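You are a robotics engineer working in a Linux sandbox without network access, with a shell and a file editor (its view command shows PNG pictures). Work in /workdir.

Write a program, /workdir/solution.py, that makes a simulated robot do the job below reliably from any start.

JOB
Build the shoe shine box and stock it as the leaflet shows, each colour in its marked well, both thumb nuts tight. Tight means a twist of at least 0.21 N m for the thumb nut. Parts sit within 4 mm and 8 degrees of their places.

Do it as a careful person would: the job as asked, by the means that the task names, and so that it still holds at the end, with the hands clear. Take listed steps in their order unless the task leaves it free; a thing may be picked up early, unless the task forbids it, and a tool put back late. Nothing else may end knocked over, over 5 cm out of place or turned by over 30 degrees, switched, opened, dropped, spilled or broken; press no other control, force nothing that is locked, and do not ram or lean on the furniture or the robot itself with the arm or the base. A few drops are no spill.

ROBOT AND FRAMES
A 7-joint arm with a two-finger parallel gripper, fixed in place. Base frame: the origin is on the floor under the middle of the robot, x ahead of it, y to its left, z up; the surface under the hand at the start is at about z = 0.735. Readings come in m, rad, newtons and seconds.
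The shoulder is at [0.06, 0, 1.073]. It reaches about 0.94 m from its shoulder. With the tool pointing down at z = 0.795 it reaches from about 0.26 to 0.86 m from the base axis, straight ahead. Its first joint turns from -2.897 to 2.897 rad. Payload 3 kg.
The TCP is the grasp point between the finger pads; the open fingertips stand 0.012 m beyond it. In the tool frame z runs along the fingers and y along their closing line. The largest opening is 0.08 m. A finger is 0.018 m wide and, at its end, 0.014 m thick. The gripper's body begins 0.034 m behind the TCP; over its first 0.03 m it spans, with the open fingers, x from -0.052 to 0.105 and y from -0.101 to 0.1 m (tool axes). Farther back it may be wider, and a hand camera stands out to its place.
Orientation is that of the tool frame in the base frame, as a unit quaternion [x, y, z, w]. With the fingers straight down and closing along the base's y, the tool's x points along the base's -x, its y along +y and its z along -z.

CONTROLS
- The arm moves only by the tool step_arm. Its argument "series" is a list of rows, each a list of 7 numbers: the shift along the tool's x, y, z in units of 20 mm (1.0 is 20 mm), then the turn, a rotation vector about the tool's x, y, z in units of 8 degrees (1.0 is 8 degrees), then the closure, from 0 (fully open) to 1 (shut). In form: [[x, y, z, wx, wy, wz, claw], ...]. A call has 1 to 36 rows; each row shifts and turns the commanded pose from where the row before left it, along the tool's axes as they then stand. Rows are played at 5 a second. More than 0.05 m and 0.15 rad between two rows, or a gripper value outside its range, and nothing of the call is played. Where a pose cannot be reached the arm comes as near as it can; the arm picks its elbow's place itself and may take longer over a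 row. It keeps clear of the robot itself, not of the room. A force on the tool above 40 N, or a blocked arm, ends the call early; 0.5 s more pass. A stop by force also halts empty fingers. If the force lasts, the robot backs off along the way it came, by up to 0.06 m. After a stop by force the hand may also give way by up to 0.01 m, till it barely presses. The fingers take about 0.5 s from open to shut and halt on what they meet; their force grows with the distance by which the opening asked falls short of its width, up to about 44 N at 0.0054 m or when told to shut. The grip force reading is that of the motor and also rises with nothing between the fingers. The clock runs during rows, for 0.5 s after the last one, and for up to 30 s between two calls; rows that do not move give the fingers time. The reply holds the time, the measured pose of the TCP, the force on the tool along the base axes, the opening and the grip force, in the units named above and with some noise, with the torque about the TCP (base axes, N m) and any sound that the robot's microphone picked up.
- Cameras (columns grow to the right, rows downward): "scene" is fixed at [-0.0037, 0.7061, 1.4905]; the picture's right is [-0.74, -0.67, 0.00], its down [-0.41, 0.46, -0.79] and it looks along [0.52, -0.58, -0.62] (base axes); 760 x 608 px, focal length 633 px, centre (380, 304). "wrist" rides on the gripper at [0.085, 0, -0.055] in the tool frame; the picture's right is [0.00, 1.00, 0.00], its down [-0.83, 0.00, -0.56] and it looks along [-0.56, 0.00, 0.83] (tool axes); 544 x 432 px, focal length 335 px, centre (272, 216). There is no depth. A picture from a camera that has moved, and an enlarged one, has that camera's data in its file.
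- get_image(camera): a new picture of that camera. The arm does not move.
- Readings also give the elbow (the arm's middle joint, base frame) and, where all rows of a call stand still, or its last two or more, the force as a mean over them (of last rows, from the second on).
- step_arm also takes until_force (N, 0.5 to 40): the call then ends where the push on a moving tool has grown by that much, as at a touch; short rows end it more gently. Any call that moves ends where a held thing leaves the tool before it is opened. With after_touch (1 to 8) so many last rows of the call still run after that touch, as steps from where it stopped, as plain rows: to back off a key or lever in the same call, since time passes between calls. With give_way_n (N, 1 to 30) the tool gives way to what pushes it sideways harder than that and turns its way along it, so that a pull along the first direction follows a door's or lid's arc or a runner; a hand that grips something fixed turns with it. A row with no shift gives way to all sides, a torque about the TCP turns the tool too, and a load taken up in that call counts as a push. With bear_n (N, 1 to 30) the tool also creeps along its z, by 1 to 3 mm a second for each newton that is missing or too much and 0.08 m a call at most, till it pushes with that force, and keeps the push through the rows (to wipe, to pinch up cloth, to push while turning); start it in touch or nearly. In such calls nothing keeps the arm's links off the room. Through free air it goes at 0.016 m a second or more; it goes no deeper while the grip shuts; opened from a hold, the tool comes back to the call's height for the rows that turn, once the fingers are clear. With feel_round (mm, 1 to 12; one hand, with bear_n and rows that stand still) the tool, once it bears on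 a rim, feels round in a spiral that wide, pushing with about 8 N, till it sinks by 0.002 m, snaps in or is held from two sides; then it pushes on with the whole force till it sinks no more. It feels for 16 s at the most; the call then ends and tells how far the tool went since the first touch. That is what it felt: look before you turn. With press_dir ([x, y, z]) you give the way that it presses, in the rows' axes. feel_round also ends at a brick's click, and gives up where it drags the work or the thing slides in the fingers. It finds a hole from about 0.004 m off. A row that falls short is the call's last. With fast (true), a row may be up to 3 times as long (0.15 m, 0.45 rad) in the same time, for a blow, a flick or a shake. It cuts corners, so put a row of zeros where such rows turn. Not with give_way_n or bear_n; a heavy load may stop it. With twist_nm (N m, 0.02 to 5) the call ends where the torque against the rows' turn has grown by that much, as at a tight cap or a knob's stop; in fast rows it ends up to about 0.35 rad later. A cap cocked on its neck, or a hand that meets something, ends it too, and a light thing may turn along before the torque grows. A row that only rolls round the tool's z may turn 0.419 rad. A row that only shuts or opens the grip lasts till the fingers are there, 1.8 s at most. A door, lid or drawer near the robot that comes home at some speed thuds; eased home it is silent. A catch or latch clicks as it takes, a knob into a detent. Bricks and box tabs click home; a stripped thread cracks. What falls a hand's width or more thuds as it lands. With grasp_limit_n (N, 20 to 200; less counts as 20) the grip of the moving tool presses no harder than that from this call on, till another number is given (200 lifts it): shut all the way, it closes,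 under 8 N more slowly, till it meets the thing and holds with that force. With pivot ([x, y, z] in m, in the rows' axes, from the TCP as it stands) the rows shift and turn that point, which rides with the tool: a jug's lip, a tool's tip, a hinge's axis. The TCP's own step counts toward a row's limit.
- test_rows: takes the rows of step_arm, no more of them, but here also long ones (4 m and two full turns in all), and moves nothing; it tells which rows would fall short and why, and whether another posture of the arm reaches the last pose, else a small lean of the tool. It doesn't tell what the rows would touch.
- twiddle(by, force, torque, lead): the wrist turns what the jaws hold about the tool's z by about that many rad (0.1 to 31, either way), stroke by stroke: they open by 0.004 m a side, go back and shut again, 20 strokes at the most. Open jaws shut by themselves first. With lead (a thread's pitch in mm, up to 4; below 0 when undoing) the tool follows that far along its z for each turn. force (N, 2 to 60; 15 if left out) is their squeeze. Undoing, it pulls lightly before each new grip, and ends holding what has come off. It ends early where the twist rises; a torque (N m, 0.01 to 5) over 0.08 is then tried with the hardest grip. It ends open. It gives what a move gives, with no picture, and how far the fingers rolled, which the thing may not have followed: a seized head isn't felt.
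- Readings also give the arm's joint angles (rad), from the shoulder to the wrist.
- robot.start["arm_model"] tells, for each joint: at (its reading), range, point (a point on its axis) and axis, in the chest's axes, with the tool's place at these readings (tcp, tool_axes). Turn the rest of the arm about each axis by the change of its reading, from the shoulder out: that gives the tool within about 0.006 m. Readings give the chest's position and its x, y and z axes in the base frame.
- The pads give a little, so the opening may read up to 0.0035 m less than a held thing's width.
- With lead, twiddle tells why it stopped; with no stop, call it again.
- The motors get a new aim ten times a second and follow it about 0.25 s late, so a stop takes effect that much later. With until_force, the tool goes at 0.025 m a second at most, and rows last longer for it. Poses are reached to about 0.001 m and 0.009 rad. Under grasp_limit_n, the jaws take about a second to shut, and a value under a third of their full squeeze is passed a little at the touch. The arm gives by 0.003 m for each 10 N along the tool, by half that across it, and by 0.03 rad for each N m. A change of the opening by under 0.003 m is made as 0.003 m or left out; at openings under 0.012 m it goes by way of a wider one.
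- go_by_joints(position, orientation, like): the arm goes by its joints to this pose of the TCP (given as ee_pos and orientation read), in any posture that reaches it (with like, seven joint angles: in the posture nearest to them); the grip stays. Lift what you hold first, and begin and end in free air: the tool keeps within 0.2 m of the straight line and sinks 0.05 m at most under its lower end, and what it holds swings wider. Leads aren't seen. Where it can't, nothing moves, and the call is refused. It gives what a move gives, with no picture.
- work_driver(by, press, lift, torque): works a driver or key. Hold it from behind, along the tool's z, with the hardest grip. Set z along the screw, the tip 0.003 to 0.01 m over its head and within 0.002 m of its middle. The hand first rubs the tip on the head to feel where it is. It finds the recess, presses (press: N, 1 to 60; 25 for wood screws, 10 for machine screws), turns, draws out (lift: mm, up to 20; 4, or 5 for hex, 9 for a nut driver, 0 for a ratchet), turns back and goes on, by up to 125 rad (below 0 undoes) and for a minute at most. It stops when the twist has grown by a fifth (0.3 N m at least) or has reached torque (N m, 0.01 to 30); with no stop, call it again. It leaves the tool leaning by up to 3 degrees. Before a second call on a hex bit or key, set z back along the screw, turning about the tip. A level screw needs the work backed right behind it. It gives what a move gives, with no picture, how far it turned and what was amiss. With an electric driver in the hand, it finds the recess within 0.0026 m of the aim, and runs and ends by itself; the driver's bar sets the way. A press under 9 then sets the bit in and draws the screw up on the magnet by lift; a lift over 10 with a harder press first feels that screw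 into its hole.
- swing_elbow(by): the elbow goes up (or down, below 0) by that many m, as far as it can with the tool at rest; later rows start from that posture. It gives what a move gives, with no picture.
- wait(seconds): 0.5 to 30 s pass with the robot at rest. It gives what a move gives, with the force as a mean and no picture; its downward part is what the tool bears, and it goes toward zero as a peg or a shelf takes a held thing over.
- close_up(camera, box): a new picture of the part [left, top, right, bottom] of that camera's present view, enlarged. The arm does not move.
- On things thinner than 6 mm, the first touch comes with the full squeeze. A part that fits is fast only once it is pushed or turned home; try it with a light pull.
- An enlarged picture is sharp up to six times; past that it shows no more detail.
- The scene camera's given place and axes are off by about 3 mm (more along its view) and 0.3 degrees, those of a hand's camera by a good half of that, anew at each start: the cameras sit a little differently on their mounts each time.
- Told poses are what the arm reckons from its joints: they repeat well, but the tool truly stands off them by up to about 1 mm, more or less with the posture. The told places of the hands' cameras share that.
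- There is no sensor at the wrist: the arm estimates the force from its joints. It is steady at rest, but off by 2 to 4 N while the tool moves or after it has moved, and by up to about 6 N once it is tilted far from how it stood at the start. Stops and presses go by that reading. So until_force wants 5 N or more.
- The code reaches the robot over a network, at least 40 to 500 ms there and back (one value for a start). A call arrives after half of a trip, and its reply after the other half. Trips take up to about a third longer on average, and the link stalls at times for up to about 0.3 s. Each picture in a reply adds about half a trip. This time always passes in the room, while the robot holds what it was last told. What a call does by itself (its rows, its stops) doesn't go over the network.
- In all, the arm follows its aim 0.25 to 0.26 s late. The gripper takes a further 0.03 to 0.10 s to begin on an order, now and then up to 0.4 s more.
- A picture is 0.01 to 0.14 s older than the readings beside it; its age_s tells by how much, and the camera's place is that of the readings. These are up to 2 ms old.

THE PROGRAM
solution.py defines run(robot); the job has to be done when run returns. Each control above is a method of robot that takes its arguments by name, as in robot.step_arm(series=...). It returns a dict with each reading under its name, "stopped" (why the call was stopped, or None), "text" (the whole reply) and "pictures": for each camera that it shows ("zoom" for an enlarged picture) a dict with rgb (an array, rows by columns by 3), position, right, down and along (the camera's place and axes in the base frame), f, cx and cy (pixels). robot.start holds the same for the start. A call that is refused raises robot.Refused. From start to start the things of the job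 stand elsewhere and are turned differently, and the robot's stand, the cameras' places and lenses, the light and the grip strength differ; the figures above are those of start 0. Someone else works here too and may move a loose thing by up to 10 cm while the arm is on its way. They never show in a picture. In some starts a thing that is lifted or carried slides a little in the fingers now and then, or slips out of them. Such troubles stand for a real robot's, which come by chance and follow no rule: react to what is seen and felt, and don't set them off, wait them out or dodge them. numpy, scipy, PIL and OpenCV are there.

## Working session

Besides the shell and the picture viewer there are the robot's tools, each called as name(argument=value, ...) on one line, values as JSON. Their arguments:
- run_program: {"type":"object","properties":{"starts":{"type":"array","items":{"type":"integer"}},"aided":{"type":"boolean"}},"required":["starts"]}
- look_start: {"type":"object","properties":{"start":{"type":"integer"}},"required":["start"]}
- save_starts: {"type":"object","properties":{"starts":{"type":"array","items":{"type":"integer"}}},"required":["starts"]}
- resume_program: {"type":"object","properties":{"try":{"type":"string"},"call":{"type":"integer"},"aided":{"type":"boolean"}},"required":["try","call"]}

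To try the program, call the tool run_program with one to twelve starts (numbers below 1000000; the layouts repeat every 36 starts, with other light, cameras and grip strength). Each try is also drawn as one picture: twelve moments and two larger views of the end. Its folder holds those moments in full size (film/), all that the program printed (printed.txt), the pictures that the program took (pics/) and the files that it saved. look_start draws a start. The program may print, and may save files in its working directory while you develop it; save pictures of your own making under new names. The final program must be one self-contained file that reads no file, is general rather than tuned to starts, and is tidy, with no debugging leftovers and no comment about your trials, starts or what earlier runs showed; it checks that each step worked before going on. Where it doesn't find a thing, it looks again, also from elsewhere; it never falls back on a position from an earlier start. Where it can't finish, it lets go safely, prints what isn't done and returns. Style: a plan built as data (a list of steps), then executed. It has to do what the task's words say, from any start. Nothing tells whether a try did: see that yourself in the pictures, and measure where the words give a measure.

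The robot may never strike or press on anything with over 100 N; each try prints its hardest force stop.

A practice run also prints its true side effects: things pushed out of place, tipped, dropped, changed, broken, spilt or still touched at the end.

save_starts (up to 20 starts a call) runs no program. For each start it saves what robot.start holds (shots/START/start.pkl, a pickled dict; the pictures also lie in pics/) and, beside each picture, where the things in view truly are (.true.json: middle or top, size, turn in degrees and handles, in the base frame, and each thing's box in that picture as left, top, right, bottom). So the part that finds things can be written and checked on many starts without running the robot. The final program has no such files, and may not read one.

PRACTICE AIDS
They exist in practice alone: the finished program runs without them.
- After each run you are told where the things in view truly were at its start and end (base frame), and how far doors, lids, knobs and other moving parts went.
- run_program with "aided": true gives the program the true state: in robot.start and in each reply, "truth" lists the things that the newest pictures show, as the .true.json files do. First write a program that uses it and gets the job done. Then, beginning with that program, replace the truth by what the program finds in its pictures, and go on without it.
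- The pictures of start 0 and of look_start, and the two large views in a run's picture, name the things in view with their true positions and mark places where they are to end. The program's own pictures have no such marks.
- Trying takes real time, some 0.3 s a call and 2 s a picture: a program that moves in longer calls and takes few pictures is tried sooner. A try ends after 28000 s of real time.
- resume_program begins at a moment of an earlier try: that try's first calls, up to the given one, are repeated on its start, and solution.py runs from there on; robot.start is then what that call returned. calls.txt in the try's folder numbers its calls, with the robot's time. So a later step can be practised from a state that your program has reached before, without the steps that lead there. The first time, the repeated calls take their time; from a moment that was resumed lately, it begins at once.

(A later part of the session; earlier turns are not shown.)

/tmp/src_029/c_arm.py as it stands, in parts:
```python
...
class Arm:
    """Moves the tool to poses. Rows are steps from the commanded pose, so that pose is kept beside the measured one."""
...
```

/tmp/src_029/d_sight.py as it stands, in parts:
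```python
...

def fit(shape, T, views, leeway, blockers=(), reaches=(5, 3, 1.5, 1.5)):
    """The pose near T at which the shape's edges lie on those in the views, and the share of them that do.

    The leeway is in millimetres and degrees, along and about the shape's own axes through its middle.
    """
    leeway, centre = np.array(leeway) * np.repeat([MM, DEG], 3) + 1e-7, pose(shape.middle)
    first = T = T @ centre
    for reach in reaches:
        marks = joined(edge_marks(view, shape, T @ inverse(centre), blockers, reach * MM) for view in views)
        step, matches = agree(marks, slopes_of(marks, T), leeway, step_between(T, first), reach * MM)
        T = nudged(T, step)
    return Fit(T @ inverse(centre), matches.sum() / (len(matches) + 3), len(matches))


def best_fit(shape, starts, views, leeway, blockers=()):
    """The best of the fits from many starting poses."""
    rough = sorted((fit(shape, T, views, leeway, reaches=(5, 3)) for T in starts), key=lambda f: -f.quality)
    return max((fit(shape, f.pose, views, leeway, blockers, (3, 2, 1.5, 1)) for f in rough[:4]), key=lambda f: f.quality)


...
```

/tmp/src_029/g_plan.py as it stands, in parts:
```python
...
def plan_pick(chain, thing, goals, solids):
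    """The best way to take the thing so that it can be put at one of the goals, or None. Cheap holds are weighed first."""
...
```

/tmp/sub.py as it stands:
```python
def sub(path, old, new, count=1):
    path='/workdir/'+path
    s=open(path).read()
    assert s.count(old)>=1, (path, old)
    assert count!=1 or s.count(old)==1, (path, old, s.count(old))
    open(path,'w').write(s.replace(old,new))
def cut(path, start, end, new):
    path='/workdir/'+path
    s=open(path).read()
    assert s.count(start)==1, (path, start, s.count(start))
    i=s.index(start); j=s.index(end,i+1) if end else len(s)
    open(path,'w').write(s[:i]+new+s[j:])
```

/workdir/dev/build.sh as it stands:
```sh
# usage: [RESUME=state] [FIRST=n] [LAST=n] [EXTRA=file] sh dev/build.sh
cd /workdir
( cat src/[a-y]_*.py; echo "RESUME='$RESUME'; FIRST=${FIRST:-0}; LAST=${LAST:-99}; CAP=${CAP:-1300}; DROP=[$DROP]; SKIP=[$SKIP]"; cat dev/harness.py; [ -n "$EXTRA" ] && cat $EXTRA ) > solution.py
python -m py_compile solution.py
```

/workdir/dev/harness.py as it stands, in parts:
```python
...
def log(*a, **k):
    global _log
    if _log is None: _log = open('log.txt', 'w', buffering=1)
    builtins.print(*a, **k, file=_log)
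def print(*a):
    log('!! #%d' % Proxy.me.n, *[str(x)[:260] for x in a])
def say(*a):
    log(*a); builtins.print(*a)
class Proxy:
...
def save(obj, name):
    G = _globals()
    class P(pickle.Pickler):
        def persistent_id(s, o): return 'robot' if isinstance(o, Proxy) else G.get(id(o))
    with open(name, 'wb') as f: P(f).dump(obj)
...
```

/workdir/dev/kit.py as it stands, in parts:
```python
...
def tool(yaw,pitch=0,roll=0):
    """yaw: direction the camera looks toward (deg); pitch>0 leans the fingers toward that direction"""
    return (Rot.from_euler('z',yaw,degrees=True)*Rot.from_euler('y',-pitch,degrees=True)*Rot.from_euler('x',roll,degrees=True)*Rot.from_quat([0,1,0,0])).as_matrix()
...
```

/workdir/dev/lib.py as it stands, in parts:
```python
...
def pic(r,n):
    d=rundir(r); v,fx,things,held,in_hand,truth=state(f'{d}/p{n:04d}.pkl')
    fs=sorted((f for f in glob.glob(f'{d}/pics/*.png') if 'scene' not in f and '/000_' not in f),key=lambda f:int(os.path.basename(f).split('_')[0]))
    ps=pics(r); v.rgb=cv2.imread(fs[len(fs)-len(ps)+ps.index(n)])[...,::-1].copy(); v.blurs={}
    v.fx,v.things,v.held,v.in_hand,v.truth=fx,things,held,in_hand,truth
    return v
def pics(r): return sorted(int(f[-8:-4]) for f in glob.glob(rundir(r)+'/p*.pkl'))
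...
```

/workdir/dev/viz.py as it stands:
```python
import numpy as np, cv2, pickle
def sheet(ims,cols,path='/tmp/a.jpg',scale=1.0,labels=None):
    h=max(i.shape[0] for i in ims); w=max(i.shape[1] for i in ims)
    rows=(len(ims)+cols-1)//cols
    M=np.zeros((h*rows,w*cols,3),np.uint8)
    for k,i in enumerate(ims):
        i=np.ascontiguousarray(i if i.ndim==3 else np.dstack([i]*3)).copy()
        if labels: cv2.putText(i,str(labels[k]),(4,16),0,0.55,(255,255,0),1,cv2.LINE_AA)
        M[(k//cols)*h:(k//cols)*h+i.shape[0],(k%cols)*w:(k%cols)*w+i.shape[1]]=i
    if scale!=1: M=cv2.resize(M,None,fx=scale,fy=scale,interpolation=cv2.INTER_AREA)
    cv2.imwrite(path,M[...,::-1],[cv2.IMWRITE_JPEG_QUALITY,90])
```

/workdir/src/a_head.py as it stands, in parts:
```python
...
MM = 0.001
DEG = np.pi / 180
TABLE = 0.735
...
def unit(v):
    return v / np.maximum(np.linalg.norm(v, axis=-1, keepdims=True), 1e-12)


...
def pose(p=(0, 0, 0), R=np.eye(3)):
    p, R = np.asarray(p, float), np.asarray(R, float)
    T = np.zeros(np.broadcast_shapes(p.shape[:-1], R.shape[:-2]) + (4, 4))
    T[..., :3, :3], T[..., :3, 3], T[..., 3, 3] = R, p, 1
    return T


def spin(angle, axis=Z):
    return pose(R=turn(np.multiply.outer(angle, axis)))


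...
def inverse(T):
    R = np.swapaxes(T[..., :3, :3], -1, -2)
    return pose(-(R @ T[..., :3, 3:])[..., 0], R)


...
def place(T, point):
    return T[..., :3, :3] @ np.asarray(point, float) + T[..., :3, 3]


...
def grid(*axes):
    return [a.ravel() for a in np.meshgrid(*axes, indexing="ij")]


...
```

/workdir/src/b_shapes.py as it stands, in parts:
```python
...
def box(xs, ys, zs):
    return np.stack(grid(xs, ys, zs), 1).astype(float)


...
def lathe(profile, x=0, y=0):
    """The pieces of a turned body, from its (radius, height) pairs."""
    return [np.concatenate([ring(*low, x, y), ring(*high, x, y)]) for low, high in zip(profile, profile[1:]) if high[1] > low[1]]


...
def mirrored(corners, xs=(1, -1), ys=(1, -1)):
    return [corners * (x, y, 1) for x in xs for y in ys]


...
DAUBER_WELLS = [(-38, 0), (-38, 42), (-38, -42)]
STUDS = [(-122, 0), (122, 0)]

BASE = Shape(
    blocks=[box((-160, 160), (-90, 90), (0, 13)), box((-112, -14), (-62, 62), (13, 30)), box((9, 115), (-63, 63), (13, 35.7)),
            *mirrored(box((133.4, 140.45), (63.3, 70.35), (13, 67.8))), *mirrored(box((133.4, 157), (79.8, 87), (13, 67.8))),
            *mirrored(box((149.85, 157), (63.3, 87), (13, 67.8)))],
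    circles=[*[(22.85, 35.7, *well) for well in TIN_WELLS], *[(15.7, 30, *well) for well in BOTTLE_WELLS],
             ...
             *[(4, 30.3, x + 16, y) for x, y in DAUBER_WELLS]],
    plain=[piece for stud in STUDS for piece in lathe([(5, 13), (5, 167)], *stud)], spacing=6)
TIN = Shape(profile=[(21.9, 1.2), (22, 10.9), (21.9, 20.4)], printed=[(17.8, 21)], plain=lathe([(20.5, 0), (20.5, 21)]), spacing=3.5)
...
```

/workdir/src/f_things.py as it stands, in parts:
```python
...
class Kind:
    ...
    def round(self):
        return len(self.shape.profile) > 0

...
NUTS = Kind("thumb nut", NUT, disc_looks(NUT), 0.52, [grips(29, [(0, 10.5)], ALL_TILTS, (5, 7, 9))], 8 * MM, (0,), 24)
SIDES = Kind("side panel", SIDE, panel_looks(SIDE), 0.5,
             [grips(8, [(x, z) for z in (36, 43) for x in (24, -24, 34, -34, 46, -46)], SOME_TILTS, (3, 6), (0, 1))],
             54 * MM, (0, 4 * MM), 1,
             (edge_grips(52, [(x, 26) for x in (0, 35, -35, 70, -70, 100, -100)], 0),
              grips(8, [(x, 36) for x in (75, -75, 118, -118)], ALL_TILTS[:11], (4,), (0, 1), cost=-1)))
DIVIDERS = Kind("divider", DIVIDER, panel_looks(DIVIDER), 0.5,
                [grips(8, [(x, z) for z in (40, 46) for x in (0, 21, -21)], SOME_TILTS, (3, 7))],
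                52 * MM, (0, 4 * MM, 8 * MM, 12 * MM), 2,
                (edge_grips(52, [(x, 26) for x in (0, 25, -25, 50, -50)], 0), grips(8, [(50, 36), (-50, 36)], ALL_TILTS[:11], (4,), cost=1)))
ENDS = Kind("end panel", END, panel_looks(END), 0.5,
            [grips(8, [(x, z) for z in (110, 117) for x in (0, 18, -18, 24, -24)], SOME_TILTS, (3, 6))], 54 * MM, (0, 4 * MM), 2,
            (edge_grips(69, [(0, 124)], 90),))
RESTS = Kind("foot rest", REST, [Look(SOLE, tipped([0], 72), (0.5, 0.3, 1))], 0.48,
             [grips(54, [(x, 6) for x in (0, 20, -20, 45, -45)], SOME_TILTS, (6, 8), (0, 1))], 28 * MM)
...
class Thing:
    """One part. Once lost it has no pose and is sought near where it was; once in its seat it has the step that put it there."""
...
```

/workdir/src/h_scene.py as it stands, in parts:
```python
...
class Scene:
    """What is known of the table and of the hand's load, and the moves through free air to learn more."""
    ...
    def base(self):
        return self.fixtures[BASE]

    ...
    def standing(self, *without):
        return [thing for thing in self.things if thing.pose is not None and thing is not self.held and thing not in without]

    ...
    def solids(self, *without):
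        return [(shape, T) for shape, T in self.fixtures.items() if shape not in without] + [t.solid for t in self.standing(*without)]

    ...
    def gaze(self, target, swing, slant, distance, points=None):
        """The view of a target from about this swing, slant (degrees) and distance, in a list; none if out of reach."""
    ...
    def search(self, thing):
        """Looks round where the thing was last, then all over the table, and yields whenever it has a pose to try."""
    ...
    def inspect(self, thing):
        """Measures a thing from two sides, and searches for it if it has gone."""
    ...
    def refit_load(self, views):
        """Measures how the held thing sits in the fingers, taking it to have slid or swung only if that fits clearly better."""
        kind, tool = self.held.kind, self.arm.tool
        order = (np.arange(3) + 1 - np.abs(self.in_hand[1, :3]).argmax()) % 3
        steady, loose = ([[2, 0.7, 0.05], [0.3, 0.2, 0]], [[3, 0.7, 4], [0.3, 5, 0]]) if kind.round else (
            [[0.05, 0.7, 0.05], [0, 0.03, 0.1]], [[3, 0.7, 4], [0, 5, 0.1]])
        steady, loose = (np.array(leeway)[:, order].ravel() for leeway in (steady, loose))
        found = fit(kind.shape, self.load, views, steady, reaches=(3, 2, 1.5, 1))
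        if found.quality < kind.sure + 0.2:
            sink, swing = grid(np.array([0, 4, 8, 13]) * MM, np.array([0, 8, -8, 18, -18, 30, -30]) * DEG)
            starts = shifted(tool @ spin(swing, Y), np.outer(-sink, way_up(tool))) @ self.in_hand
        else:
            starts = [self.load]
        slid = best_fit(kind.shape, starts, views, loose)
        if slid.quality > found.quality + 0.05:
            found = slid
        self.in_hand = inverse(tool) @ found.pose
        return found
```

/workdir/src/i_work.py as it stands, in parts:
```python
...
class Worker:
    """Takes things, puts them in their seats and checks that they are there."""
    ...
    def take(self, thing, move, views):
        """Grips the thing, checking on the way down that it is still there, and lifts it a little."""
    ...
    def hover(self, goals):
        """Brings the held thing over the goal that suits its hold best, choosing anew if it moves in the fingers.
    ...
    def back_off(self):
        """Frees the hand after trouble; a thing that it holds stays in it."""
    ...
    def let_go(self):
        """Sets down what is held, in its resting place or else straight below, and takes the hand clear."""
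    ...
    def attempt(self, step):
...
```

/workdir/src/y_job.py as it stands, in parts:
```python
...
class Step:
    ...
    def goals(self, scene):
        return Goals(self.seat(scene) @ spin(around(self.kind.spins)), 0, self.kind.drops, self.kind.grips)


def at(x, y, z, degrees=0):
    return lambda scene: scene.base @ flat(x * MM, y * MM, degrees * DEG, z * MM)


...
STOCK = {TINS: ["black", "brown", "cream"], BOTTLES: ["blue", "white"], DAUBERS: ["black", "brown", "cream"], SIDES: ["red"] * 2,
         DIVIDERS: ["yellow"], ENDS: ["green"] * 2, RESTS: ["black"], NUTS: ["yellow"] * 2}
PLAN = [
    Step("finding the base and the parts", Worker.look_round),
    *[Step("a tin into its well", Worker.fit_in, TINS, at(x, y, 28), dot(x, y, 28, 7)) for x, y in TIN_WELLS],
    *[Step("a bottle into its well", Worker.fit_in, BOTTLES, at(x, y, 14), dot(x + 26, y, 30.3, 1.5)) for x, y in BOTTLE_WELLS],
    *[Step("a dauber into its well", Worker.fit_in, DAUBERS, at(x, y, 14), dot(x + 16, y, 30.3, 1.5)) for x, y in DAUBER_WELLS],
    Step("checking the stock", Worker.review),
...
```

View /tmp/a.jpg

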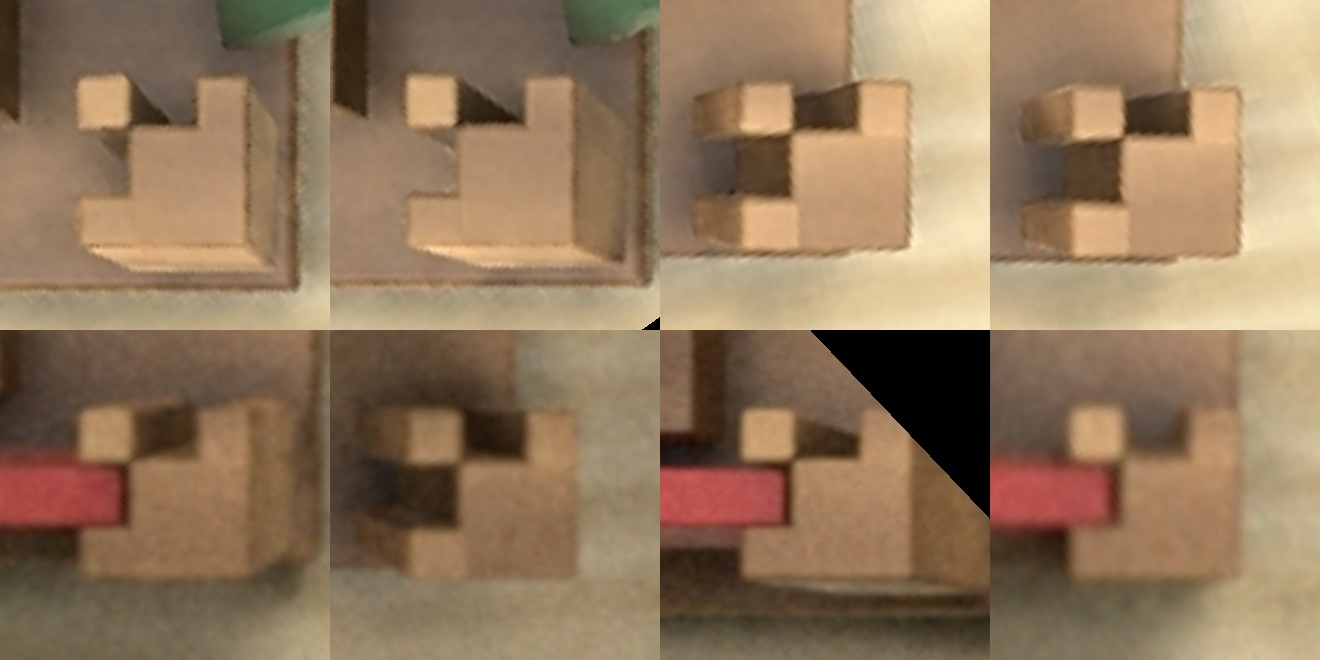

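```bash
cd /workdir; ls runs/030_start3 | grep -v "^[pvsa][0-9]"; ls runs/030_start3/film | tail -3; python - <<'E'
import sys; sys.path.insert(0,'/workdir/dev')
from lib import *
ims=[pic(r,min(p for p in pics(r) if p>n)).rgb for r,n in (('030_3',136),('030_10',200),('030_15',143))]
cv2.imwrite('/tmp/a.jpg',np.hstack(ims)[...,::-1])
E
grep "T #.*green" runs/030_start{3,10,15}/log.txt | grep moved | cut -c1-190; grep -h "identify\|locate" runs/030_start{3,10}/log.txt | cut -c1-130 | sed -n '5,12p;24,36p'
```

```text
calls.txt
film
film.png
log.txt
pics
printed.txt
solution.py
09_395s.png
10_499s.png
11_585s.png
runs/030_start3/log.txt:   T #114 green end panel moved [0.269, 0.742, 1.028] -> [0.551, 0.623, 0.783] tilt 3 -> 113 yaw 43.0 -> -173.0 (tcp [0.39 0.64 1.13])
runs/030_start10/log.txt:   T #181 green end panel moved [0.55, 0.33, 1.06] -> [0.573, 0.29, 0.823] tilt 7 -> 83 yaw -119.0 -> -56.0 (tcp [0.57 0.31 1.04])
runs/030_start15/log.txt:   T #123 green end panel moved [0.069, 0.566, 0.987] -> [0.255, 0.512, 0.805] tilt 0 -> 0 yaw 48.0 -> 46.0 (tcp [0.39 0.45 1.04])
   #100 locate green end panel q0.66 n249 [0.3 0.1 0.2 | -0.05 -0.37 -0.44] tilt 0
   #126 locate green end panel q0.31 n201 [2.8 2.5 -1.3 | -4.31 -2.70 -1.66] tilt 5
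   #135 identify ['green end panel None']
   #144 identify ['green end panel None']
   #153 identify ['green end panel [0.56 0.63 0.77] t108']
   #159 locate green end panel q0.18 n274 [3.5 -17.6 9.2 | -0.38 5.23 1.97] tilt 109
   #159 identify ['green end panel [0.55 0.63 0.79] t122']
   #165 locate green end panel q0.39 n258 [-6.4 5.2 4.2 | 1.60 2.76 -4.93] tilt 118
   #266 identify ['green end panel None']
   #275 identify ['green end panel None']
   #284 identify ['green end panel None']
   #293 identify ['green end panel None']
   #303 identify ['green end panel None']
   #312 identify ['green end panel None']
   #325 identify ['green end panel None']
   #47 identify 
   #47 identify 
   #54 locate red side panel q0.79 n460 [0.0 0.6 0.6 | 0.38 -0.02 -0.02] tilt 0
   #130 locate red side panel q0.79 n432 [-5.6 0.7 -1.0 | 0.17 -0.20 0.07] tilt 0
   #160 locate red side panel q0.92 n131 [1.2 -1.2 -2.2 | -0.47 -0.35 -0.01] tilt 1
   #167 locate green end panel q0.79 n243 [0.2 0.2 -0.6 | -0.04 0.02 -0.24] tilt 0
```

View /tmp/a.jpg

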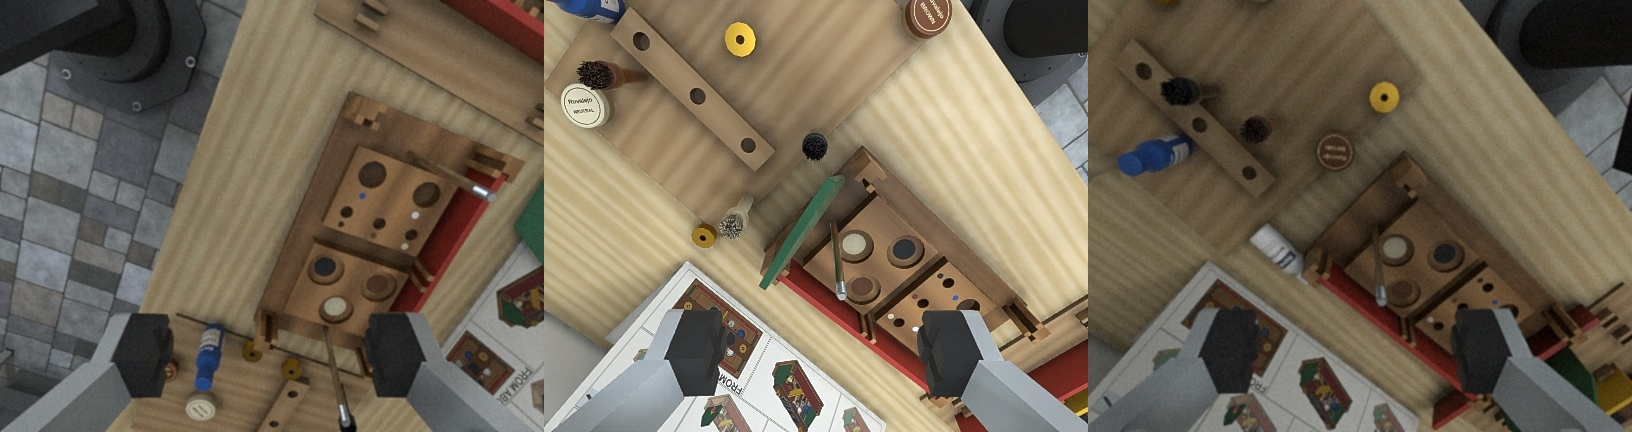

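```bash
cd /workdir; head -c 600 runs/026_start7/calls.txt; echo; python - <<'E'
import glob,re
for d in sorted(glob.glob('/workdir/runs/02[0-7]_start*')):
    try: L=open(d+'/log.txt').read().split('\n')
    except: continue
    takes=sum(' gap ' in l and 'take' not in l and 'withst' not in l for l in L)
    ev=[]
    for i,l in enumerate(L):
        if 'has left the fingers' in l:
            n=int(re.search(r'#(\d+)',l).group(1))
            t=[x for x in L[:i] if ' take ' in x][-1]
            g=int(re.search(r'#(\d+)',t).group(1))
            nm=l.split('the ')[-2].replace(' has left ','')
            mv=[x for x in L[i-6:i+40] if 'T #' in x and ' moved ' in x and nm.split()[-1] in x]
            ev.append('   %s take#%d lost#%d %s'%(nm,g,n,re.sub(r'.*moved','',mv[-1])[:75] if mv else ''))
    if ev: print(d[-11:],'takes',takes,L[-2][:30]); print('\n'.join(ev))
E
```

```text
025_start14 takes 23 done 5 of 19
   yellow thumb nut take#201 lost#210 
   brown dauber take#347 lost#360  [0.663, 0.079, 0.787] -> [0.638, 0.007, 0.754] tilt 5 -> 85 yaw -172.0 -> 
   red side panel take#532 lost#548  [0.813, 0.207, 0.755] -> [0.81, 0.203, 0.75] tilt 122 -> 90 yaw -36.0 -> -
025_start16 takes 8 done 9 of 19
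   brown tin take#87 lost#97  [0.522, 0.208, 0.784] -> [0.522, 0.209, 0.753] tilt 0 -> 0 yaw -32.0 -> -3
   brown tin take#115 lost#124  [0.522, 0.208, 0.784] -> [0.522, 0.209, 0.753] tilt 0 -> 0 yaw -32.0 -> -3
   brown tin take#142 lost#152  [0.522, 0.208, 0.784] -> [0.522, 0.209, 0.753] tilt 0 -> 0 yaw -32.0 -> -3
/026_start1 takes 8 done 7 of 23
   black tin take#126 lost#136  [0.579, 0.084, 0.783] -> [0.579, 0.084, 0.753] tilt 0 -> 0 yaw 29.0 -> 26.
026_start14 takes 10 done 10 of 23
   brown dauber take#269 lost#283  [0.834, 0.158, 0.783] -> [0.845, 0.15, 0.754] tilt 85 -> 85 yaw -104.0 -> 
   brown dauber take#300 lost#310  [0.834, 0.158, 0.783] -> [0.845, 0.15, 0.754] tilt 85 -> 85 yaw -104.0 -> 
026_start20 takes 14 done 10 of 23
   blue bottle take#274 lost#287  [0.612, 0.173, 0.97] -> [0.562, 0.188, 0.76] tilt 0 -> 76 yaw -137.0 -> 54
026_start25 takes 21 done 7 of 23
   white bottle take#237 lost#247  [0.535, 0.195, 0.788] -> [0.535, 0.194, 0.758] tilt 90 -> 90 yaw -28.0 -> 
   cream dauber take#772 lost#785  [0.704, 0.275, 0.968] -> [0.528, 0.443, 0.746] tilt 0 -> 84 yaw 26.0 -> 44
/027_start1 takes 2 done 11 of 23
   red side panel take#90 lost#100  [0.215, 0.685, 0.784] -> [0.215, 0.685, 0.769] tilt 1 -> 0 yaw 43.0 -> 43.
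027_start16 takes 3 done 12 of 23
   yellow divider take#144 lost#157  [0.211, 0.672, 0.951] -> [0.356, 0.562, 0.759] tilt 0 -> 90 yaw 46.0 -> -5
027_start20 takes 8 done 23 of 23
   green end panel take#174 lost#183 
   yellow thumb nut take#426 lost#435  [0.558, 0.261, 0.901] -> [0.375, 0.422, 0.894] tilt 0 -> 0 yaw -18.0 -> -7
027_start25 takes 7 done 13 of 23
   red side panel take#115 lost#124 
027_start61 takes 6 done 13 of 23
   green end panel take#238 lost#293 
   green end panel take#302 lost#359  [0.012, 0.643, 0.805] -> [0.053, 0.605, 0.778] tilt 1 -> 85 yaw 47.0 -> 45
/027_start7 takes 6 done 16 of 23
   wooden foot rest take#256 lost#274  [0.281, 0.031, 0.109] -> [0.274, -0.064, 0.042] tilt 109 -> 20 yaw -33.0 -head: cannot open 'runs/026_start7/calls.txt' for reading: No such file or directory
```

```bash
cd /workdir; python - <<'E'
import sys; sys.path.insert(0,'/tmp')
from sub import *
sub('src/b_shapes.py','''            *mirrored(box((133.4, 140.45), (63.3, 70.35), (13, 67.8))), *mirrored(box((133.4, 157), (79.8, 87), (13, 67.8))),
            *mirrored(box((149.85, 157), (63.3, 87), (13, 67.8)))],''','''            *[piece for xs, ys in POST for piece in mirrored(box(xs, ys, (13, 67.8)))]],''')
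sub('src/b_shapes.py','''    plain=[piece for stud in STUDS for piece in lathe([(5, 13), (5, 167)], *stud)], spacing=6)''','''    plain=[*[piece for stud in STUDS for piece in lathe([(5, 13), (5, 167)], *stud)],
           *mirrored(box((140.8, 156.6), (70.6, 86.6), (13, 68.2)))], spacing=6)''')
sub('src/b_shapes.py','''STUDS = [(-122, 0), (122, 0)]
''','''STUDS = [(-122, 0), (122, 0)]
POST = [((133.4, 140.45), (63.3, 70.35)), ((133.4, 157), (79.8, 87)), ((149.85, 157), (63.3, 87)), ((140.45, 152), (70.2, 82))]
''')
sub('src/d_sight.py','''reaches=(5, 3, 1.5, 1.5)):
    """The pose near T at which the shape's edges lie on those in the views, and the share of them that do.

    The leeway is in millimetres and degrees, along and about the shape's own axes through its middle.
    """
    leeway, centre = np.array(leeway) * np.repeat([MM, DEG], 3) + 1e-7, pose(shape.middle)''','''reaches=(5, 3, 1.5, 1.5), centre=None):
    """The pose near T at which the shape's edges lie on those in the views, and the share of them that do.

    The leeway is in millimetres and degrees, along and about the axes of the centre, a frame that is fixed to the shape.
    """
    leeway, centre = np.array(leeway) * np.repeat([MM, DEG], 3) + 1e-7, pose(shape.middle) if centre is None else centre''')
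sub('src/d_sight.py','''def best_fit(shape, starts, views, leeway, blockers=()):''','''def best_fit(shape, starts, views, leeway, blockers=(), centre=None):''')
sub('src/d_sight.py','''leeway, reaches=(5, 3)) for T in starts)''','''leeway, (), (5, 3), centre) for T in starts)''')
sub('src/d_sight.py','''blockers, (3, 2, 1.5, 1)) for f in rough''','''blockers, (3, 2, 1.5, 1), centre) for f in rough''')
cut('src/h_scene.py','''        kind, tool = self.held.kind, self.arm.tool''',None,'''        kind, tool = self.held.kind, self.arm.tool
        up = unit(Z - tool[:3, 1] * tool[2, 1])
        pinch = pose(place(tool, 4 * MM * Z), np.column_stack([np.cross(tool[:3, 1], up), tool[:3, 1], up]))
        centre = inverse(self.load) @ pinch
        steady, loose = ([2, 0.7, 0.05, 0.3, 0.2, 0], [3, 0.7, 4, 0.3, 5, 0]) if kind.round else (
            [0.05, 0.7, 0.05, 0, 0.03, 0.1], [0.25, 0.7, 4, 0, 5, 0.1])
        found, starts = fit(kind.shape, self.load, views, steady, (), (3, 2, 1.5, 1), centre), [self.load]
        if found.quality < kind.sure + 0.2:
            sink, swing = grid(np.array([0, 4, 8, 13]) * MM, np.array([0, 5, -5, 11, -11, 19, -19, 30, -30]) * DEG)
            starts = pinch @ pose(np.outer(-sink, Z)) @ spin(swing, Y) @ inverse(centre)
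        slid = best_fit(kind.shape, starts, views, loose, (), centre)
        if slid.quality > found.quality + 0.05:
            found = slid
        self.in_hand = inverse(tool) @ found.pose
        return found
''')
E
cat > /tmp/x_drop.py <<'E'

def run(robot):
    robot = Proxy(robot, 0)
    w = Worker(Scene(Arm(robot), [Thing(k, p) for k, ps in STOCK.items() for p in ps])); sc = robot.scene = w.scene
    w.attempt(PLAN[0])
    rng = np.random.default_rng(int(sc.base[0, 3] * 1e5))
    order = [*rng.choice([1, 2, 3], 2, replace=False), rng.choice([4, 5]), rng.choice([6, 7, 8]), 17, 19, rng.choice([10, 11]), 12, 13, 16]
    PLAN[12].seat = at(8, 0, 14, 90)
    gone, data = [], []
    for k in order:
        step = PLAN[k]; robot.step = k; DROP.append(k)
        try:
            ts = [t for t in sc.things if t.kind is step.kind and t.paint == sc.marks.get(step, t.paint) and t.pose is not None]
            if not ts: continue
            t = ts[0]; w.back_off()
            views = sc.inspect(t); goals = step.goals(sc)
            move = plan_pick(w.arm.chain, t, goals, sc.solids(t))
            if not move: continue
            w.take(t, move, views); a = t.centre
            try: w.hover(goals)
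            except Trouble as e: log('!!', e)
            if sc.held: w.let_go(); continue
            w.back_off(); mid = np.append((a + t.near)[:2] / 2, TABLE + 0.03)
            first = [v.n for ang in ((-60, 25), (0, 12), (60, 25)) for v in sc.gaze(mid, *ang, 0.42)]
            tr = robot.get_image(camera='scene')['truth']
            data.append(dict(kind=t.kind, paint=t.paint, first=first, truth=tr, mid=mid))
            name = {SIDES: 'side', DIVIDERS: 'divider', ENDS: 'end panel', RESTS: 'rest', NUTS: 'nut'}.get(t.kind)
            mine = [x for x in tr if (name in x['name'] if name else t.paint in x['name'] and t.kind.name in x['name'])]
            mine = [x for x in mine if not any(np.linalg.norm(u.centre - x['centre']) < 0.012 for u in sc.standing())]
            log('!! landed', str(t), [((place(inverse(sc.base), x['centre']) / MM).round(), x.get('tilt')) for x in mine])
            if mine and mine[0]['centre'][2] > 0.7:
                c = np.array(mine[0]['centre']); data[-1]['true'] = mine[0]
                data[-1]['near'] = [v.n for s_ in (-50, 50) for v in sc.gaze(c, s_, 25, 0.3 if t.kind.round else 0.36, c + box(*[(-1, 1)] * 3) * (0.02 + np.ptp(t.kind.shape.corners, axis=0).max() * 0.4))]
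            t.near = None; t.guesses = []
        except Trouble as e: log('!!', e)
        save(data, 'data.pkl')
    say('n', len(data))
E
EXTRA=/tmp/x_drop.py sh dev/build.sh
```

```text
(no output)
```

run_program(starts=[36,38,41,43,44,45,52,53], aided=true)

```text
start 36: the program ran to its end; ended at 722 s after 476 calls; force stops 0; side effects: shine tin brown on the floor; shine nut1 was dropped, not set down; shine nut0 was dropped, not set down; shine end0 was dropped, not set down; shine side0 was dropped, not set down; shine bottle blue was dropped, not set down; picture: runs/031_start36/film.png
truly, at the start (base frame, m): shine box base middle [0.553, 0.07, 0.818], turned -81.0 degrees; green end panel middle [0.472, 0.499, 0.805], turned 0.0 degrees; red side panel middle [0.553, 0.342, 0.769], turned 0.0 degrees; green end panel middle [0.63, 0.501, 0.805], turned 0.0 degrees; red side panel middle [0.553, 0.297, 0.769], turned 0.0 degrees; yellow divider middle [0.552, 0.382, 0.769], turned 0.0 degrees; foot rest middle [0.552, 0.442, 0.762], turned 0.0 degrees; black polish tin middle [0.481, -0.368, 0.753], turned 7.0 degrees; black dauber middle [0.359, -0.284, 0.787], turned 125.0 degrees; brown polish tin middle [0.438, -0.172, 0.753], turned -136.0 degrees; brown dauber middle [0.622, -0.374, 0.787], turned -113.0 degrees; cream polish tin middle [0.588, -0.143, 0.753], turned -93.0 degrees; cream dauber middle [0.683, -0.378, 0.779], turned 68.0 degrees; blue bottle middle [0.616, -0.269, 0.789], turned -69.0 degrees; white bottle middle [0.372, -0.155, 0.789], turned -127.0 degrees; thumb nut middle [0.681, -0.296, 0.744], turned 151.0 degrees
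truly, at the end (base frame, m): shine box base middle [0.553, 0.07, 0.818], turned -81.0 degrees; green end panel middle [0.599, 0.014, 0.834], turned 6.0 degrees; red side panel middle [0.54, 0.215, 0.778], turned -22.0 degrees; green end panel middle [0.63, 0.501, 0.805], turned 0.0 degrees; red side panel middle [0.553, 0.297, 0.769], turned 0.0 degrees; yellow divider middle [0.571, 0.254, 0.759], turned 2.0 degrees; foot rest middle [0.563, 0.111, 0.909], turned -74.0 degrees; black polish tin middle [0.494, -0.152, 0.753], turned 168.0 degrees; black dauber middle [0.344, -0.285, 0.749], turned 55.0 degrees; brown polish tin middle [0.172, 0.251, 0.01], turned 100.0 degrees; brown dauber middle [0.622, -0.374, 0.787], turned -113.0 degrees; cream polish tin middle [0.588, -0.142, 0.753], turned -93.0 degrees; cream dauber middle [0.683, -0.378, 0.779], turned 68.0 degrees; blue bottle middle [0.674, 0.173, 0.75], turned 2.0 degrees; white bottle middle [0.372, -0.155, 0.789], turned -127.0 degrees; thumb nut middle [0.523, -0.191, 0.751], turned 72.0 degrees
n 10

start 38: the program ran to its end; ended at 634 s after 445 calls; force stops 0; side effects: shine end0 is still touched; shine bottle white was dropped, not set down; shine nut0 was dropped, not set down; shine nut1 was dropped, not set down; shine end0 was dropped, not set down; shine side0 was dropped, not set down; picture: runs/031_start38/film.png
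truly, at the start (base frame, m): shine box base middle [0.507, 0.344, 0.818], turned -45.0 degrees; green end panel middle [0.134, 0.621, 0.805], turned 48.0 degrees; red side panel middle [0.304, 0.572, 0.769], turned 48.0 degrees; green end panel middle [0.241, 0.737, 0.805], turned 48.0 degrees; red side panel middle [0.373, 0.511, 0.761], turned -133.0 degrees; yellow divider middle [0.275, 0.6, 0.769], turned 48.0 degrees; foot rest middle [0.231, 0.64, 0.762], turned 48.0 degrees; black polish tin middle [0.851, 0.073, 0.752], turned 33.0 degrees; black dauber middle [0.757, 0.221, 0.787], turned 27.0 degrees; brown polish tin middle [0.801, 0.26, 0.753], turned 179.0 degrees; brown dauber middle [0.631, 0.193, 0.787], turned -145.0 degrees; cream polish tin middle [0.623, 0.042, 0.753], turned 65.0 degrees; cream dauber middle [0.869, 0.132, 0.787], turned 123.0 degrees; blue bottle middle [0.705, 0.109, 0.789], turned -21.0 degrees; white bottle middle [0.727, -0.017, 0.789], turned 83.0 degrees; thumb nut middle [0.772, 0.118, 0.751], turned 67.0 degrees
truly, at the end (base frame, m): shine box base middle [0.506, 0.344, 0.818], turned -45.0 degrees; green end panel middle [0.274, 0.571, 0.774], turned 53.0 degrees; red side panel middle [0.611, 0.444, 0.751], turned 145.0 degrees; green end panel middle [0.241, 0.737, 0.805], turned 48.0 degrees; red side panel middle [0.373, 0.511, 0.761], turned -133.0 degrees; yellow divider middle [0.485, 0.359, 0.769], turned 44.0 degrees; foot rest middle [0.225, 0.644, 0.762], turned 47.0 degrees; black polish tin middle [0.686, 0.258, 0.765], turned 10.0 degrees; black dauber middle [0.757, 0.221, 0.787], turned 27.0 degrees; brown polish tin middle [0.801, 0.26, 0.753], turned -161.0 degrees; brown dauber middle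 [0.646, 0.495, 0.746], turned 41.0 degrees; cream polish tin middle [0.623, 0.042, 0.753], turned 65.0 degrees; cream dauber middle [0.869, 0.132, 0.787], turned 123.0 degrees; blue bottle middle [0.705, 0.109, 0.789], turned -21.0 degrees; white bottle middle [0.726, -0.013, 0.789], turned 83.0 degrees; thumb nut middle [0.644, 0.235, 0.756], turned 153.0 degrees
n 9

start 41: the program ran to its end; ended at 674 s after 374 calls; force stops 0; side effects: shine divider is still touched; picture: runs/031_start41/film.png
truly, at the start (base frame, m): shine box base middle [0.391, 0.341, 0.818], turned -53.0 degrees; green end panel middle [0.03, 0.579, 0.805], turned 45.0 degrees; red side panel middle [0.198, 0.523, 0.769], turned 45.0 degrees; green end panel middle [0.142, 0.691, 0.805], turned 45.0 degrees; red side panel middle [0.23, 0.491, 0.769], turned 45.0 degrees; yellow divider middle [0.17, 0.552, 0.769], turned 45.0 degrees; foot rest middle [0.127, 0.594, 0.762], turned 45.0 degrees; black polish tin middle [0.696, 0.007, 0.753], turned 1.0 degrees; black dauber middle [0.636, -0.072, 0.779], turned 81.0 degrees; brown polish tin middle [0.601, 0.045, 0.753], turned 45.0 degrees; brown dauber middle [0.759, 0.199, 0.779], turned 31.0 degrees; cream polish tin middle [0.583, -0.035, 0.753], turned 124.0 degrees; cream dauber middle [0.751, 0.045, 0.779], turned -169.0 degrees; blue bottle middle [0.578, 0.105, 0.789], turned 112.0 degrees; white bottle middle [0.745, 0.112, 0.789], turned -78.0 degrees; thumb nut middle [0.596, 0.228, 0.751], turned -105.0 degrees
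truly, at the end (base frame, m): shine box base middle [0.391, 0.341, 0.818], turned -53.0 degrees; green end panel middle [0.03, 0.579, 0.805], turned 45.0 degrees; red side panel middle [0.342, 0.302, 0.793], turned -40.0 degrees; green end panel middle [0.475, 0.43, 0.756], turned -96.0 degrees; red side panel middle [0.23, 0.491, 0.769], turned 45.0 degrees; yellow divider middle [0.185, 0.542, 0.769], turned 45.0 degrees; foot rest middle [0.127, 0.594, 0.762], turned 45.0 degrees; black polish tin middle [0.696, 0.007, 0.753], turned 1.0 degrees; black dauber middle [0.636, -0.072, 0.779], turned 81.0 degrees; brown polish tin middle [0.442, 0.332, 0.773], turned 128.0 degrees; brown dauber middle [0.759, 0.199, 0.779], turned 31.0 degrees; cream polish tin middle [0.627, 0.015, 0.753], turned 117.0 degrees; cream dauber middle [0.699, 0.159, 0.787], turned -164.0 degrees; blue bottle middle [0.578, 0.105, 0.789], turned 112.0 degrees; white bottle middle [0.724, 0.149, 0.789], turned -78.0 degrees; thumb nut middle [0.596, 0.228, 0.751], turned -105.0 degrees
n 6

start 43: the program ran to its end; ended at 864 s after 490 calls; force stops 0; side effects: shine side0 was dropped, not set down; shine bottle blue was dropped, not set down; shine end0 was dropped, not set down; shine nut1 was dropped, not set down; shine nut0 was dropped, not set down; picture: runs/031_start43/film.png
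truly, at the start (base frame, m): shine box base middle [0.492, 0.359, 0.818], turned -32.0 degrees; green end panel middle [0.13, 0.627, 0.805], turned 41.0 degrees; red side panel middle [0.294, 0.56, 0.769], turned 41.0 degrees; green end panel middle [0.249, 0.731, 0.805], turned 41.0 degrees; red side panel middle [0.324, 0.526, 0.769], turned 41.0 degrees; yellow divider middle [0.268, 0.59, 0.769], turned 41.0 degrees; foot rest middle [0.228, 0.635, 0.762], turned 41.0 degrees; black polish tin middle [0.781, 0.007, 0.752], turned 172.0 degrees; black dauber middle [0.677, 0.196, 0.787], turned 143.0 degrees; brown polish tin middle [0.684, -0.045, 0.753], turned 66.0 degrees; brown dauber middle [0.902, 0.171, 0.787], turned 26.0 degrees; cream polish tin middle [0.619, 0.034, 0.753], turned -176.0 degrees; cream dauber middle [0.572, 0.091, 0.787], turned -120.0 degrees; blue bottle middle [0.718, 0.274, 0.789], turned -179.0 degrees; white bottle middle [0.811, 0.206, 0.789], turned -9.0 degrees; thumb nut middle [0.858, 0.119, 0.751], turned -29.0 degrees
truly, at the end (base frame, m): shine box base middle [0.492, 0.359, 0.818], turned -32.0 degrees; green end panel middle [0.581, 0.489, 0.745], turned 142.0 degrees; red side panel middle [0.283, 0.55, 0.758], turned 38.0 degrees; green end panel middle [0.249, 0.731, 0.805], turned 41.0 degrees; red side panel middle [0.325, 0.524, 0.769], turned 41.0 degrees; yellow divider middle [0.472, 0.364, 0.769], turned 58.0 degrees; foot rest middle [0.226, 0.635, 0.762], turned 41.0 degrees; black polish tin middle [0.67, 0.165, 0.753], turned 143.0 degrees; black dauber middle [0.71, 0.145, 0.754], turned 90.0 degrees; brown polish tin middle [0.684, -0.045, 0.753], turned 66.0 degrees; brown dauber middle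 [0.902, 0.171, 0.787], turned 26.0 degrees; cream polish tin middle [0.617, 0.122, 0.753], turned -144.0 degrees; cream dauber middle [0.572, 0.091, 0.787], turned -120.0 degrees; blue bottle middle [0.71, 0.279, 0.789], turned 180.0 degrees; white bottle middle [0.811, 0.206, 0.789], turned -9.0 degrees; thumb nut middle [0.762, 0.23, 0.751], turned -44.0 degrees
n 10

start 44: the program ran to its end; ended at 682 s after 423 calls; force stops 0; side effects: shine bottle blue was dropped, not set down; shine end0 was dropped, not set down; shine side0 was dropped, not set down; shine rest was dropped, not set down; picture: runs/031_start44/film.png
truly, at the start (base frame, m): shine box base middle [0.365, 0.465, 0.818], turned -45.0 degrees; green end panel middle [0.031, 0.714, 0.805], turned 44.0 degrees; red side panel middle [0.198, 0.656, 0.769], turned 44.0 degrees; green end panel middle [0.144, 0.824, 0.805], turned 44.0 degrees; red side panel middle [0.229, 0.623, 0.769], turned 44.0 degrees; yellow divider middle [0.17, 0.684, 0.769], turned 44.0 degrees; foot rest middle [0.128, 0.727, 0.762], turned 44.0 degrees; black polish tin middle [0.627, 0.06, 0.751], turned 158.0 degrees; black dauber middle [0.81, 0.261, 0.787], turned 100.0 degrees; brown polish tin middle [0.513, 0.153, 0.753], turned 174.0 degrees; brown dauber middle [0.752, 0.212, 0.787], turned -15.0 degrees; cream polish tin middle [0.565, 0.23, 0.753], turned 136.0 degrees; cream dauber middle [0.525, 0.34, 0.779], turned -101.0 degrees; blue bottle middle [0.481, 0.263, 0.789], turned -172.0 degrees; white bottle middle [0.742, 0.342, 0.789], turned 79.0 degrees; thumb nut middle [0.583, 0.401, 0.744], turned -45.0 degrees
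truly, at the end (base frame, m): shine box base middle [0.365, 0.465, 0.818], turned -45.0 degrees; green end panel middle [0.222, 0.648, 0.783], turned 44.0 degrees; red side panel middle [0.408, 0.598, 0.764], turned 99.0 degrees; green end panel middle [0.144, 0.824, 0.805], turned 44.0 degrees; red side panel middle [0.231, 0.622, 0.77], turned 44.0 degrees; yellow divider middle [0.323, 0.483, 0.769], turned 67.0 degrees; foot rest middle [0.323, 0.582, 0.803], turned 8.0 degrees; black polish tin middle [0.495, 0.331, 0.745], turned -157.0 degrees; black dauber middle [0.552, 0.443, 0.746], turned 98.0 degrees; brown polish tin middle [0.429, 0.271, 0.745], turned -180.0 degrees; brown dauber middle [0.752, 0.212, 0.787], turned -15.0 degrees; cream polish tin middle [0.565, 0.23, 0.753], turned 136.0 degrees; cream dauber middle [0.525, 0.34, 0.779], turned -101.0 degrees; blue bottle middle [0.454, 0.425, 0.786], turned 149.0 degrees; white bottle middle [0.742, 0.342, 0.789], turned 79.0 degrees; thumb nut middle [0.665, 0.309, 0.751], turned -72.0 degrees
n 8

start 45: the program ran to its end; ended at 690 s after 475 calls; force stops 0; side effects: shine rest was dropped, not set down; shine nut0 was dropped, not set down; shine side0 was dropped, not set down; shine end0 was dropped, not set down; shine nut1 was dropped, not set down; shine bottle blue was dropped, not set down; picture: runs/031_start45/film.png
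truly, at the start (base frame, m): shine box base middle [0.448, 0.391, 0.818], turned -54.0 degrees; green end panel middle [0.112, 0.674, 0.805], turned 41.0 degrees; red side panel middle [0.275, 0.606, 0.769], turned 41.0 degrees; green end panel middle [0.232, 0.778, 0.805], turned 41.0 degrees; red side panel middle [0.304, 0.572, 0.769], turned 41.0 degrees; yellow divider middle [0.249, 0.637, 0.769], turned 41.0 degrees; foot rest middle [0.21, 0.682, 0.762], turned 41.0 degrees; black polish tin middle [0.66, -0.012, 0.753], turned -81.0 degrees; black dauber middle [0.874, 0.232, 0.779], turned -168.0 degrees; brown polish tin middle [0.552, 0.148, 0.753], turned -45.0 degrees; brown dauber middle [0.782, 0.201, 0.787], turned 50.0 degrees; cream polish tin middle [0.591, 0.233, 0.753], turned -131.0 degrees; cream dauber middle [0.579, 0.039, 0.779], turned 140.0 degrees; blue bottle middle [0.712, 0.327, 0.789], turned -48.0 degrees; white bottle middle [0.853, 0.17, 0.789], turned 37.0 degrees; thumb nut middle [0.602, 0.105, 0.751], turned 127.0 degrees
truly, at the end (base frame, m): shine box base middle [0.448, 0.391, 0.818], turned -54.0 degrees; green end panel middle [0.452, 0.432, 0.794], turned -11.0 degrees; red side panel middle [0.407, 0.503, 0.802], turned 89.0 degrees; green end panel middle [0.232, 0.778, 0.805], turned 41.0 degrees; red side panel middle [0.304, 0.572, 0.769], turned 41.0 degrees; yellow divider middle [0.296, 0.507, 0.805], turned 131.0 degrees; foot rest middle [0.286, 0.637, 0.766], turned 32.0 degrees; black polish tin middle [0.668, -0.012, 0.753], turned -81.0 degrees; black dauber middle [0.874, 0.232, 0.779], turned -168.0 degrees; brown polish tin middle [0.552, 0.148, 0.753], turned -45.0 degrees; brown dauber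 middle [0.642, 0.348, 0.779], turned 79.0 degrees; cream polish tin middle [0.593, 0.236, 0.753], turned -116.0 degrees; cream dauber middle [0.579, 0.039, 0.779], turned 140.0 degrees; blue bottle middle [0.539, 0.499, 0.75], turned -1.0 degrees; white bottle middle [0.853, 0.17, 0.789], turned 37.0 degrees; thumb nut middle [0.544, 0.243, 0.743], turned -27.0 degrees
n 10

start 52: the program ran to its end; ended at 671 s after 479 calls; force stops 0; side effects: shine end0 was dropped, not set down; shine rest was dropped, not set down; shine bottle white was dropped, not set down; shine nut0 was dropped, not set down; shine side0 was dropped, not set down; shine nut1 was dropped, not set down; picture: runs/031_start52/film.png
truly, at the start (base frame, m): shine box base middle [0.413, 0.423, 0.818], turned -56.0 degrees; green end panel middle [0.07, 0.699, 0.805], turned 46.0 degrees; red side panel middle [0.239, 0.645, 0.769], turned 46.0 degrees; green end panel middle [0.181, 0.812, 0.805], turned 46.0 degrees; red side panel middle [0.271, 0.614, 0.769], turned 46.0 degrees; yellow divider middle [0.21, 0.673, 0.769], turned 46.0 degrees; foot rest middle [0.167, 0.715, 0.762], turned 46.0 degrees; black polish tin middle [0.813, 0.177, 0.751], turned 118.0 degrees; black dauber middle [0.66, 0.174, 0.787], turned -5.0 degrees; brown polish tin middle [0.523, 0.209, 0.753], turned -34.0 degrees; brown dauber middle [0.608, 0.013, 0.779], turned -48.0 degrees; cream polish tin middle [0.688, 0.412, 0.752], turned 158.0 degrees; cream dauber middle [0.602, 0.147, 0.787], turned 117.0 degrees; blue bottle middle [0.732, 0.307, 0.789], turned -140.0 degrees; white bottle middle [0.776, 0.227, 0.789], turned -155.0 degrees; thumb nut middle [0.666,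 0.318, 0.751], turned -61.0 degrees
truly, at the end (base frame, m): shine box base middle [0.413, 0.423, 0.818], turned -56.0 degrees; green end panel middle [0.412, 0.494, 0.777], turned 22.0 degrees; red side panel middle [0.575, 0.57, 0.754], turned 135.0 degrees; green end panel middle [0.181, 0.812, 0.805], turned 46.0 degrees; red side panel middle [0.271, 0.614, 0.769], turned 46.0 degrees; yellow divider middle [0.379, 0.501, 0.769], turned 31.0 degrees; foot rest middle [0.399, 0.421, 0.784], turned 11.0 degrees; black polish tin middle [0.443, 0.367, 0.781], turned 160.0 degrees; black dauber middle [0.521, 0.34, 0.793], turned 12.0 degrees; brown polish tin middle [0.518, 0.194, 0.753], turned -40.0 degrees; brown dauber middle [0.608, 0.013, 0.779], turned -48.0 degrees; cream polish tin middle [0.663, 0.408, 0.752], turned 148.0 degrees; cream dauber middle [0.602, 0.147, 0.787], turned 117.0 degrees; blue bottle middle [0.732, 0.307, 0.789], turned -140.0 degrees; white bottle middle [0.603, 0.368, 0.752], turned -162.0 degrees; thumb nut middle [0.661, 0.317, 0.751], turned -66.0 degrees
n 10

start 53: the program ran to its end; ended at 734 s after 475 calls; force stops 0; side effects: shine tin black on the floor; shine side0 was dropped, not set down; shine rest was dropped, not set down; shine end1 was dropped, not set down; shine nut0 was dropped, not set down; shine bottle white was dropped, not set down; picture: runs/031_start53/film.png
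truly, at the start (base frame, m): shine box base middle [0.47, 0.252, 0.818], turned -50.0 degrees; green end panel middle [0.089, 0.485, 0.805], turned 50.0 degrees; red side panel middle [0.26, 0.443, 0.769], turned 50.0 degrees; green end panel middle [0.191, 0.605, 0.805], turned 50.0 degrees; red side panel middle [0.295, 0.414, 0.769], turned 50.0 degrees; yellow divider middle [0.23, 0.469, 0.769], turned 50.0 degrees; foot rest middle [0.184, 0.507, 0.762], turned 50.0 degrees; black polish tin middle [0.487, -0.01, 0.75], turned 16.0 degrees; black dauber middle [0.681, 0.036, 0.787], turned 39.0 degrees; brown polish tin middle [0.755, -0.096, 0.753], turned 58.0 degrees; brown dauber middle [0.553, 0.026, 0.787], turned -122.0 degrees; cream polish tin middle [0.772, 0.096, 0.753], turned 145.0 degrees; cream dauber middle [0.851, 0.028, 0.787], turned -174.0 degrees; blue bottle middle [0.623, 0.076, 0.789], turned -168.0 degrees; white bottle middle [0.631, -0.047, 0.789], turned -20.0 degrees; thumb nut middle [0.819, -0.025, 0.751], turned 80.0 degrees
truly, at the end (base frame, m): shine box base middle [0.47, 0.252, 0.818], turned -50.0 degrees; green end panel middle [0.089, 0.485, 0.805], turned 50.0 degrees; red side panel middle [0.396, 0.417, 0.776], turned 69.0 degrees; green end panel middle [0.543, 0.432, 0.824], turned 43.0 degrees; red side panel middle [0.296, 0.413, 0.769], turned 50.0 degrees; yellow divider middle [0.498, 0.24, 0.775], turned 23.0 degrees; foot rest middle [0.26, 0.486, 0.766], turned 41.0 degrees; black dauber middle [0.585, 0.16, 0.793], turned 62.0 degrees; brown polish tin middle [0.755, -0.096, 0.753], turned 58.0 degrees; brown dauber middle [0.553, 0.026, 0.787], turned -122.0 degrees; cream polish tin middle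 [0.606, 0.134, 0.753], turned -77.0 degrees; cream dauber middle [0.851, 0.028, 0.787], turned -174.0 degrees; blue bottle middle [0.623, 0.076, 0.789], turned -168.0 degrees; white bottle middle [0.481, 0.314, 0.78], turned 39.0 degrees; thumb nut middle [0.647, 0.121, 0.759], turned -71.0 degrees; thumb nut middle [0.671, -0.145, 0.751], turned 143.0 degrees
n 10
```

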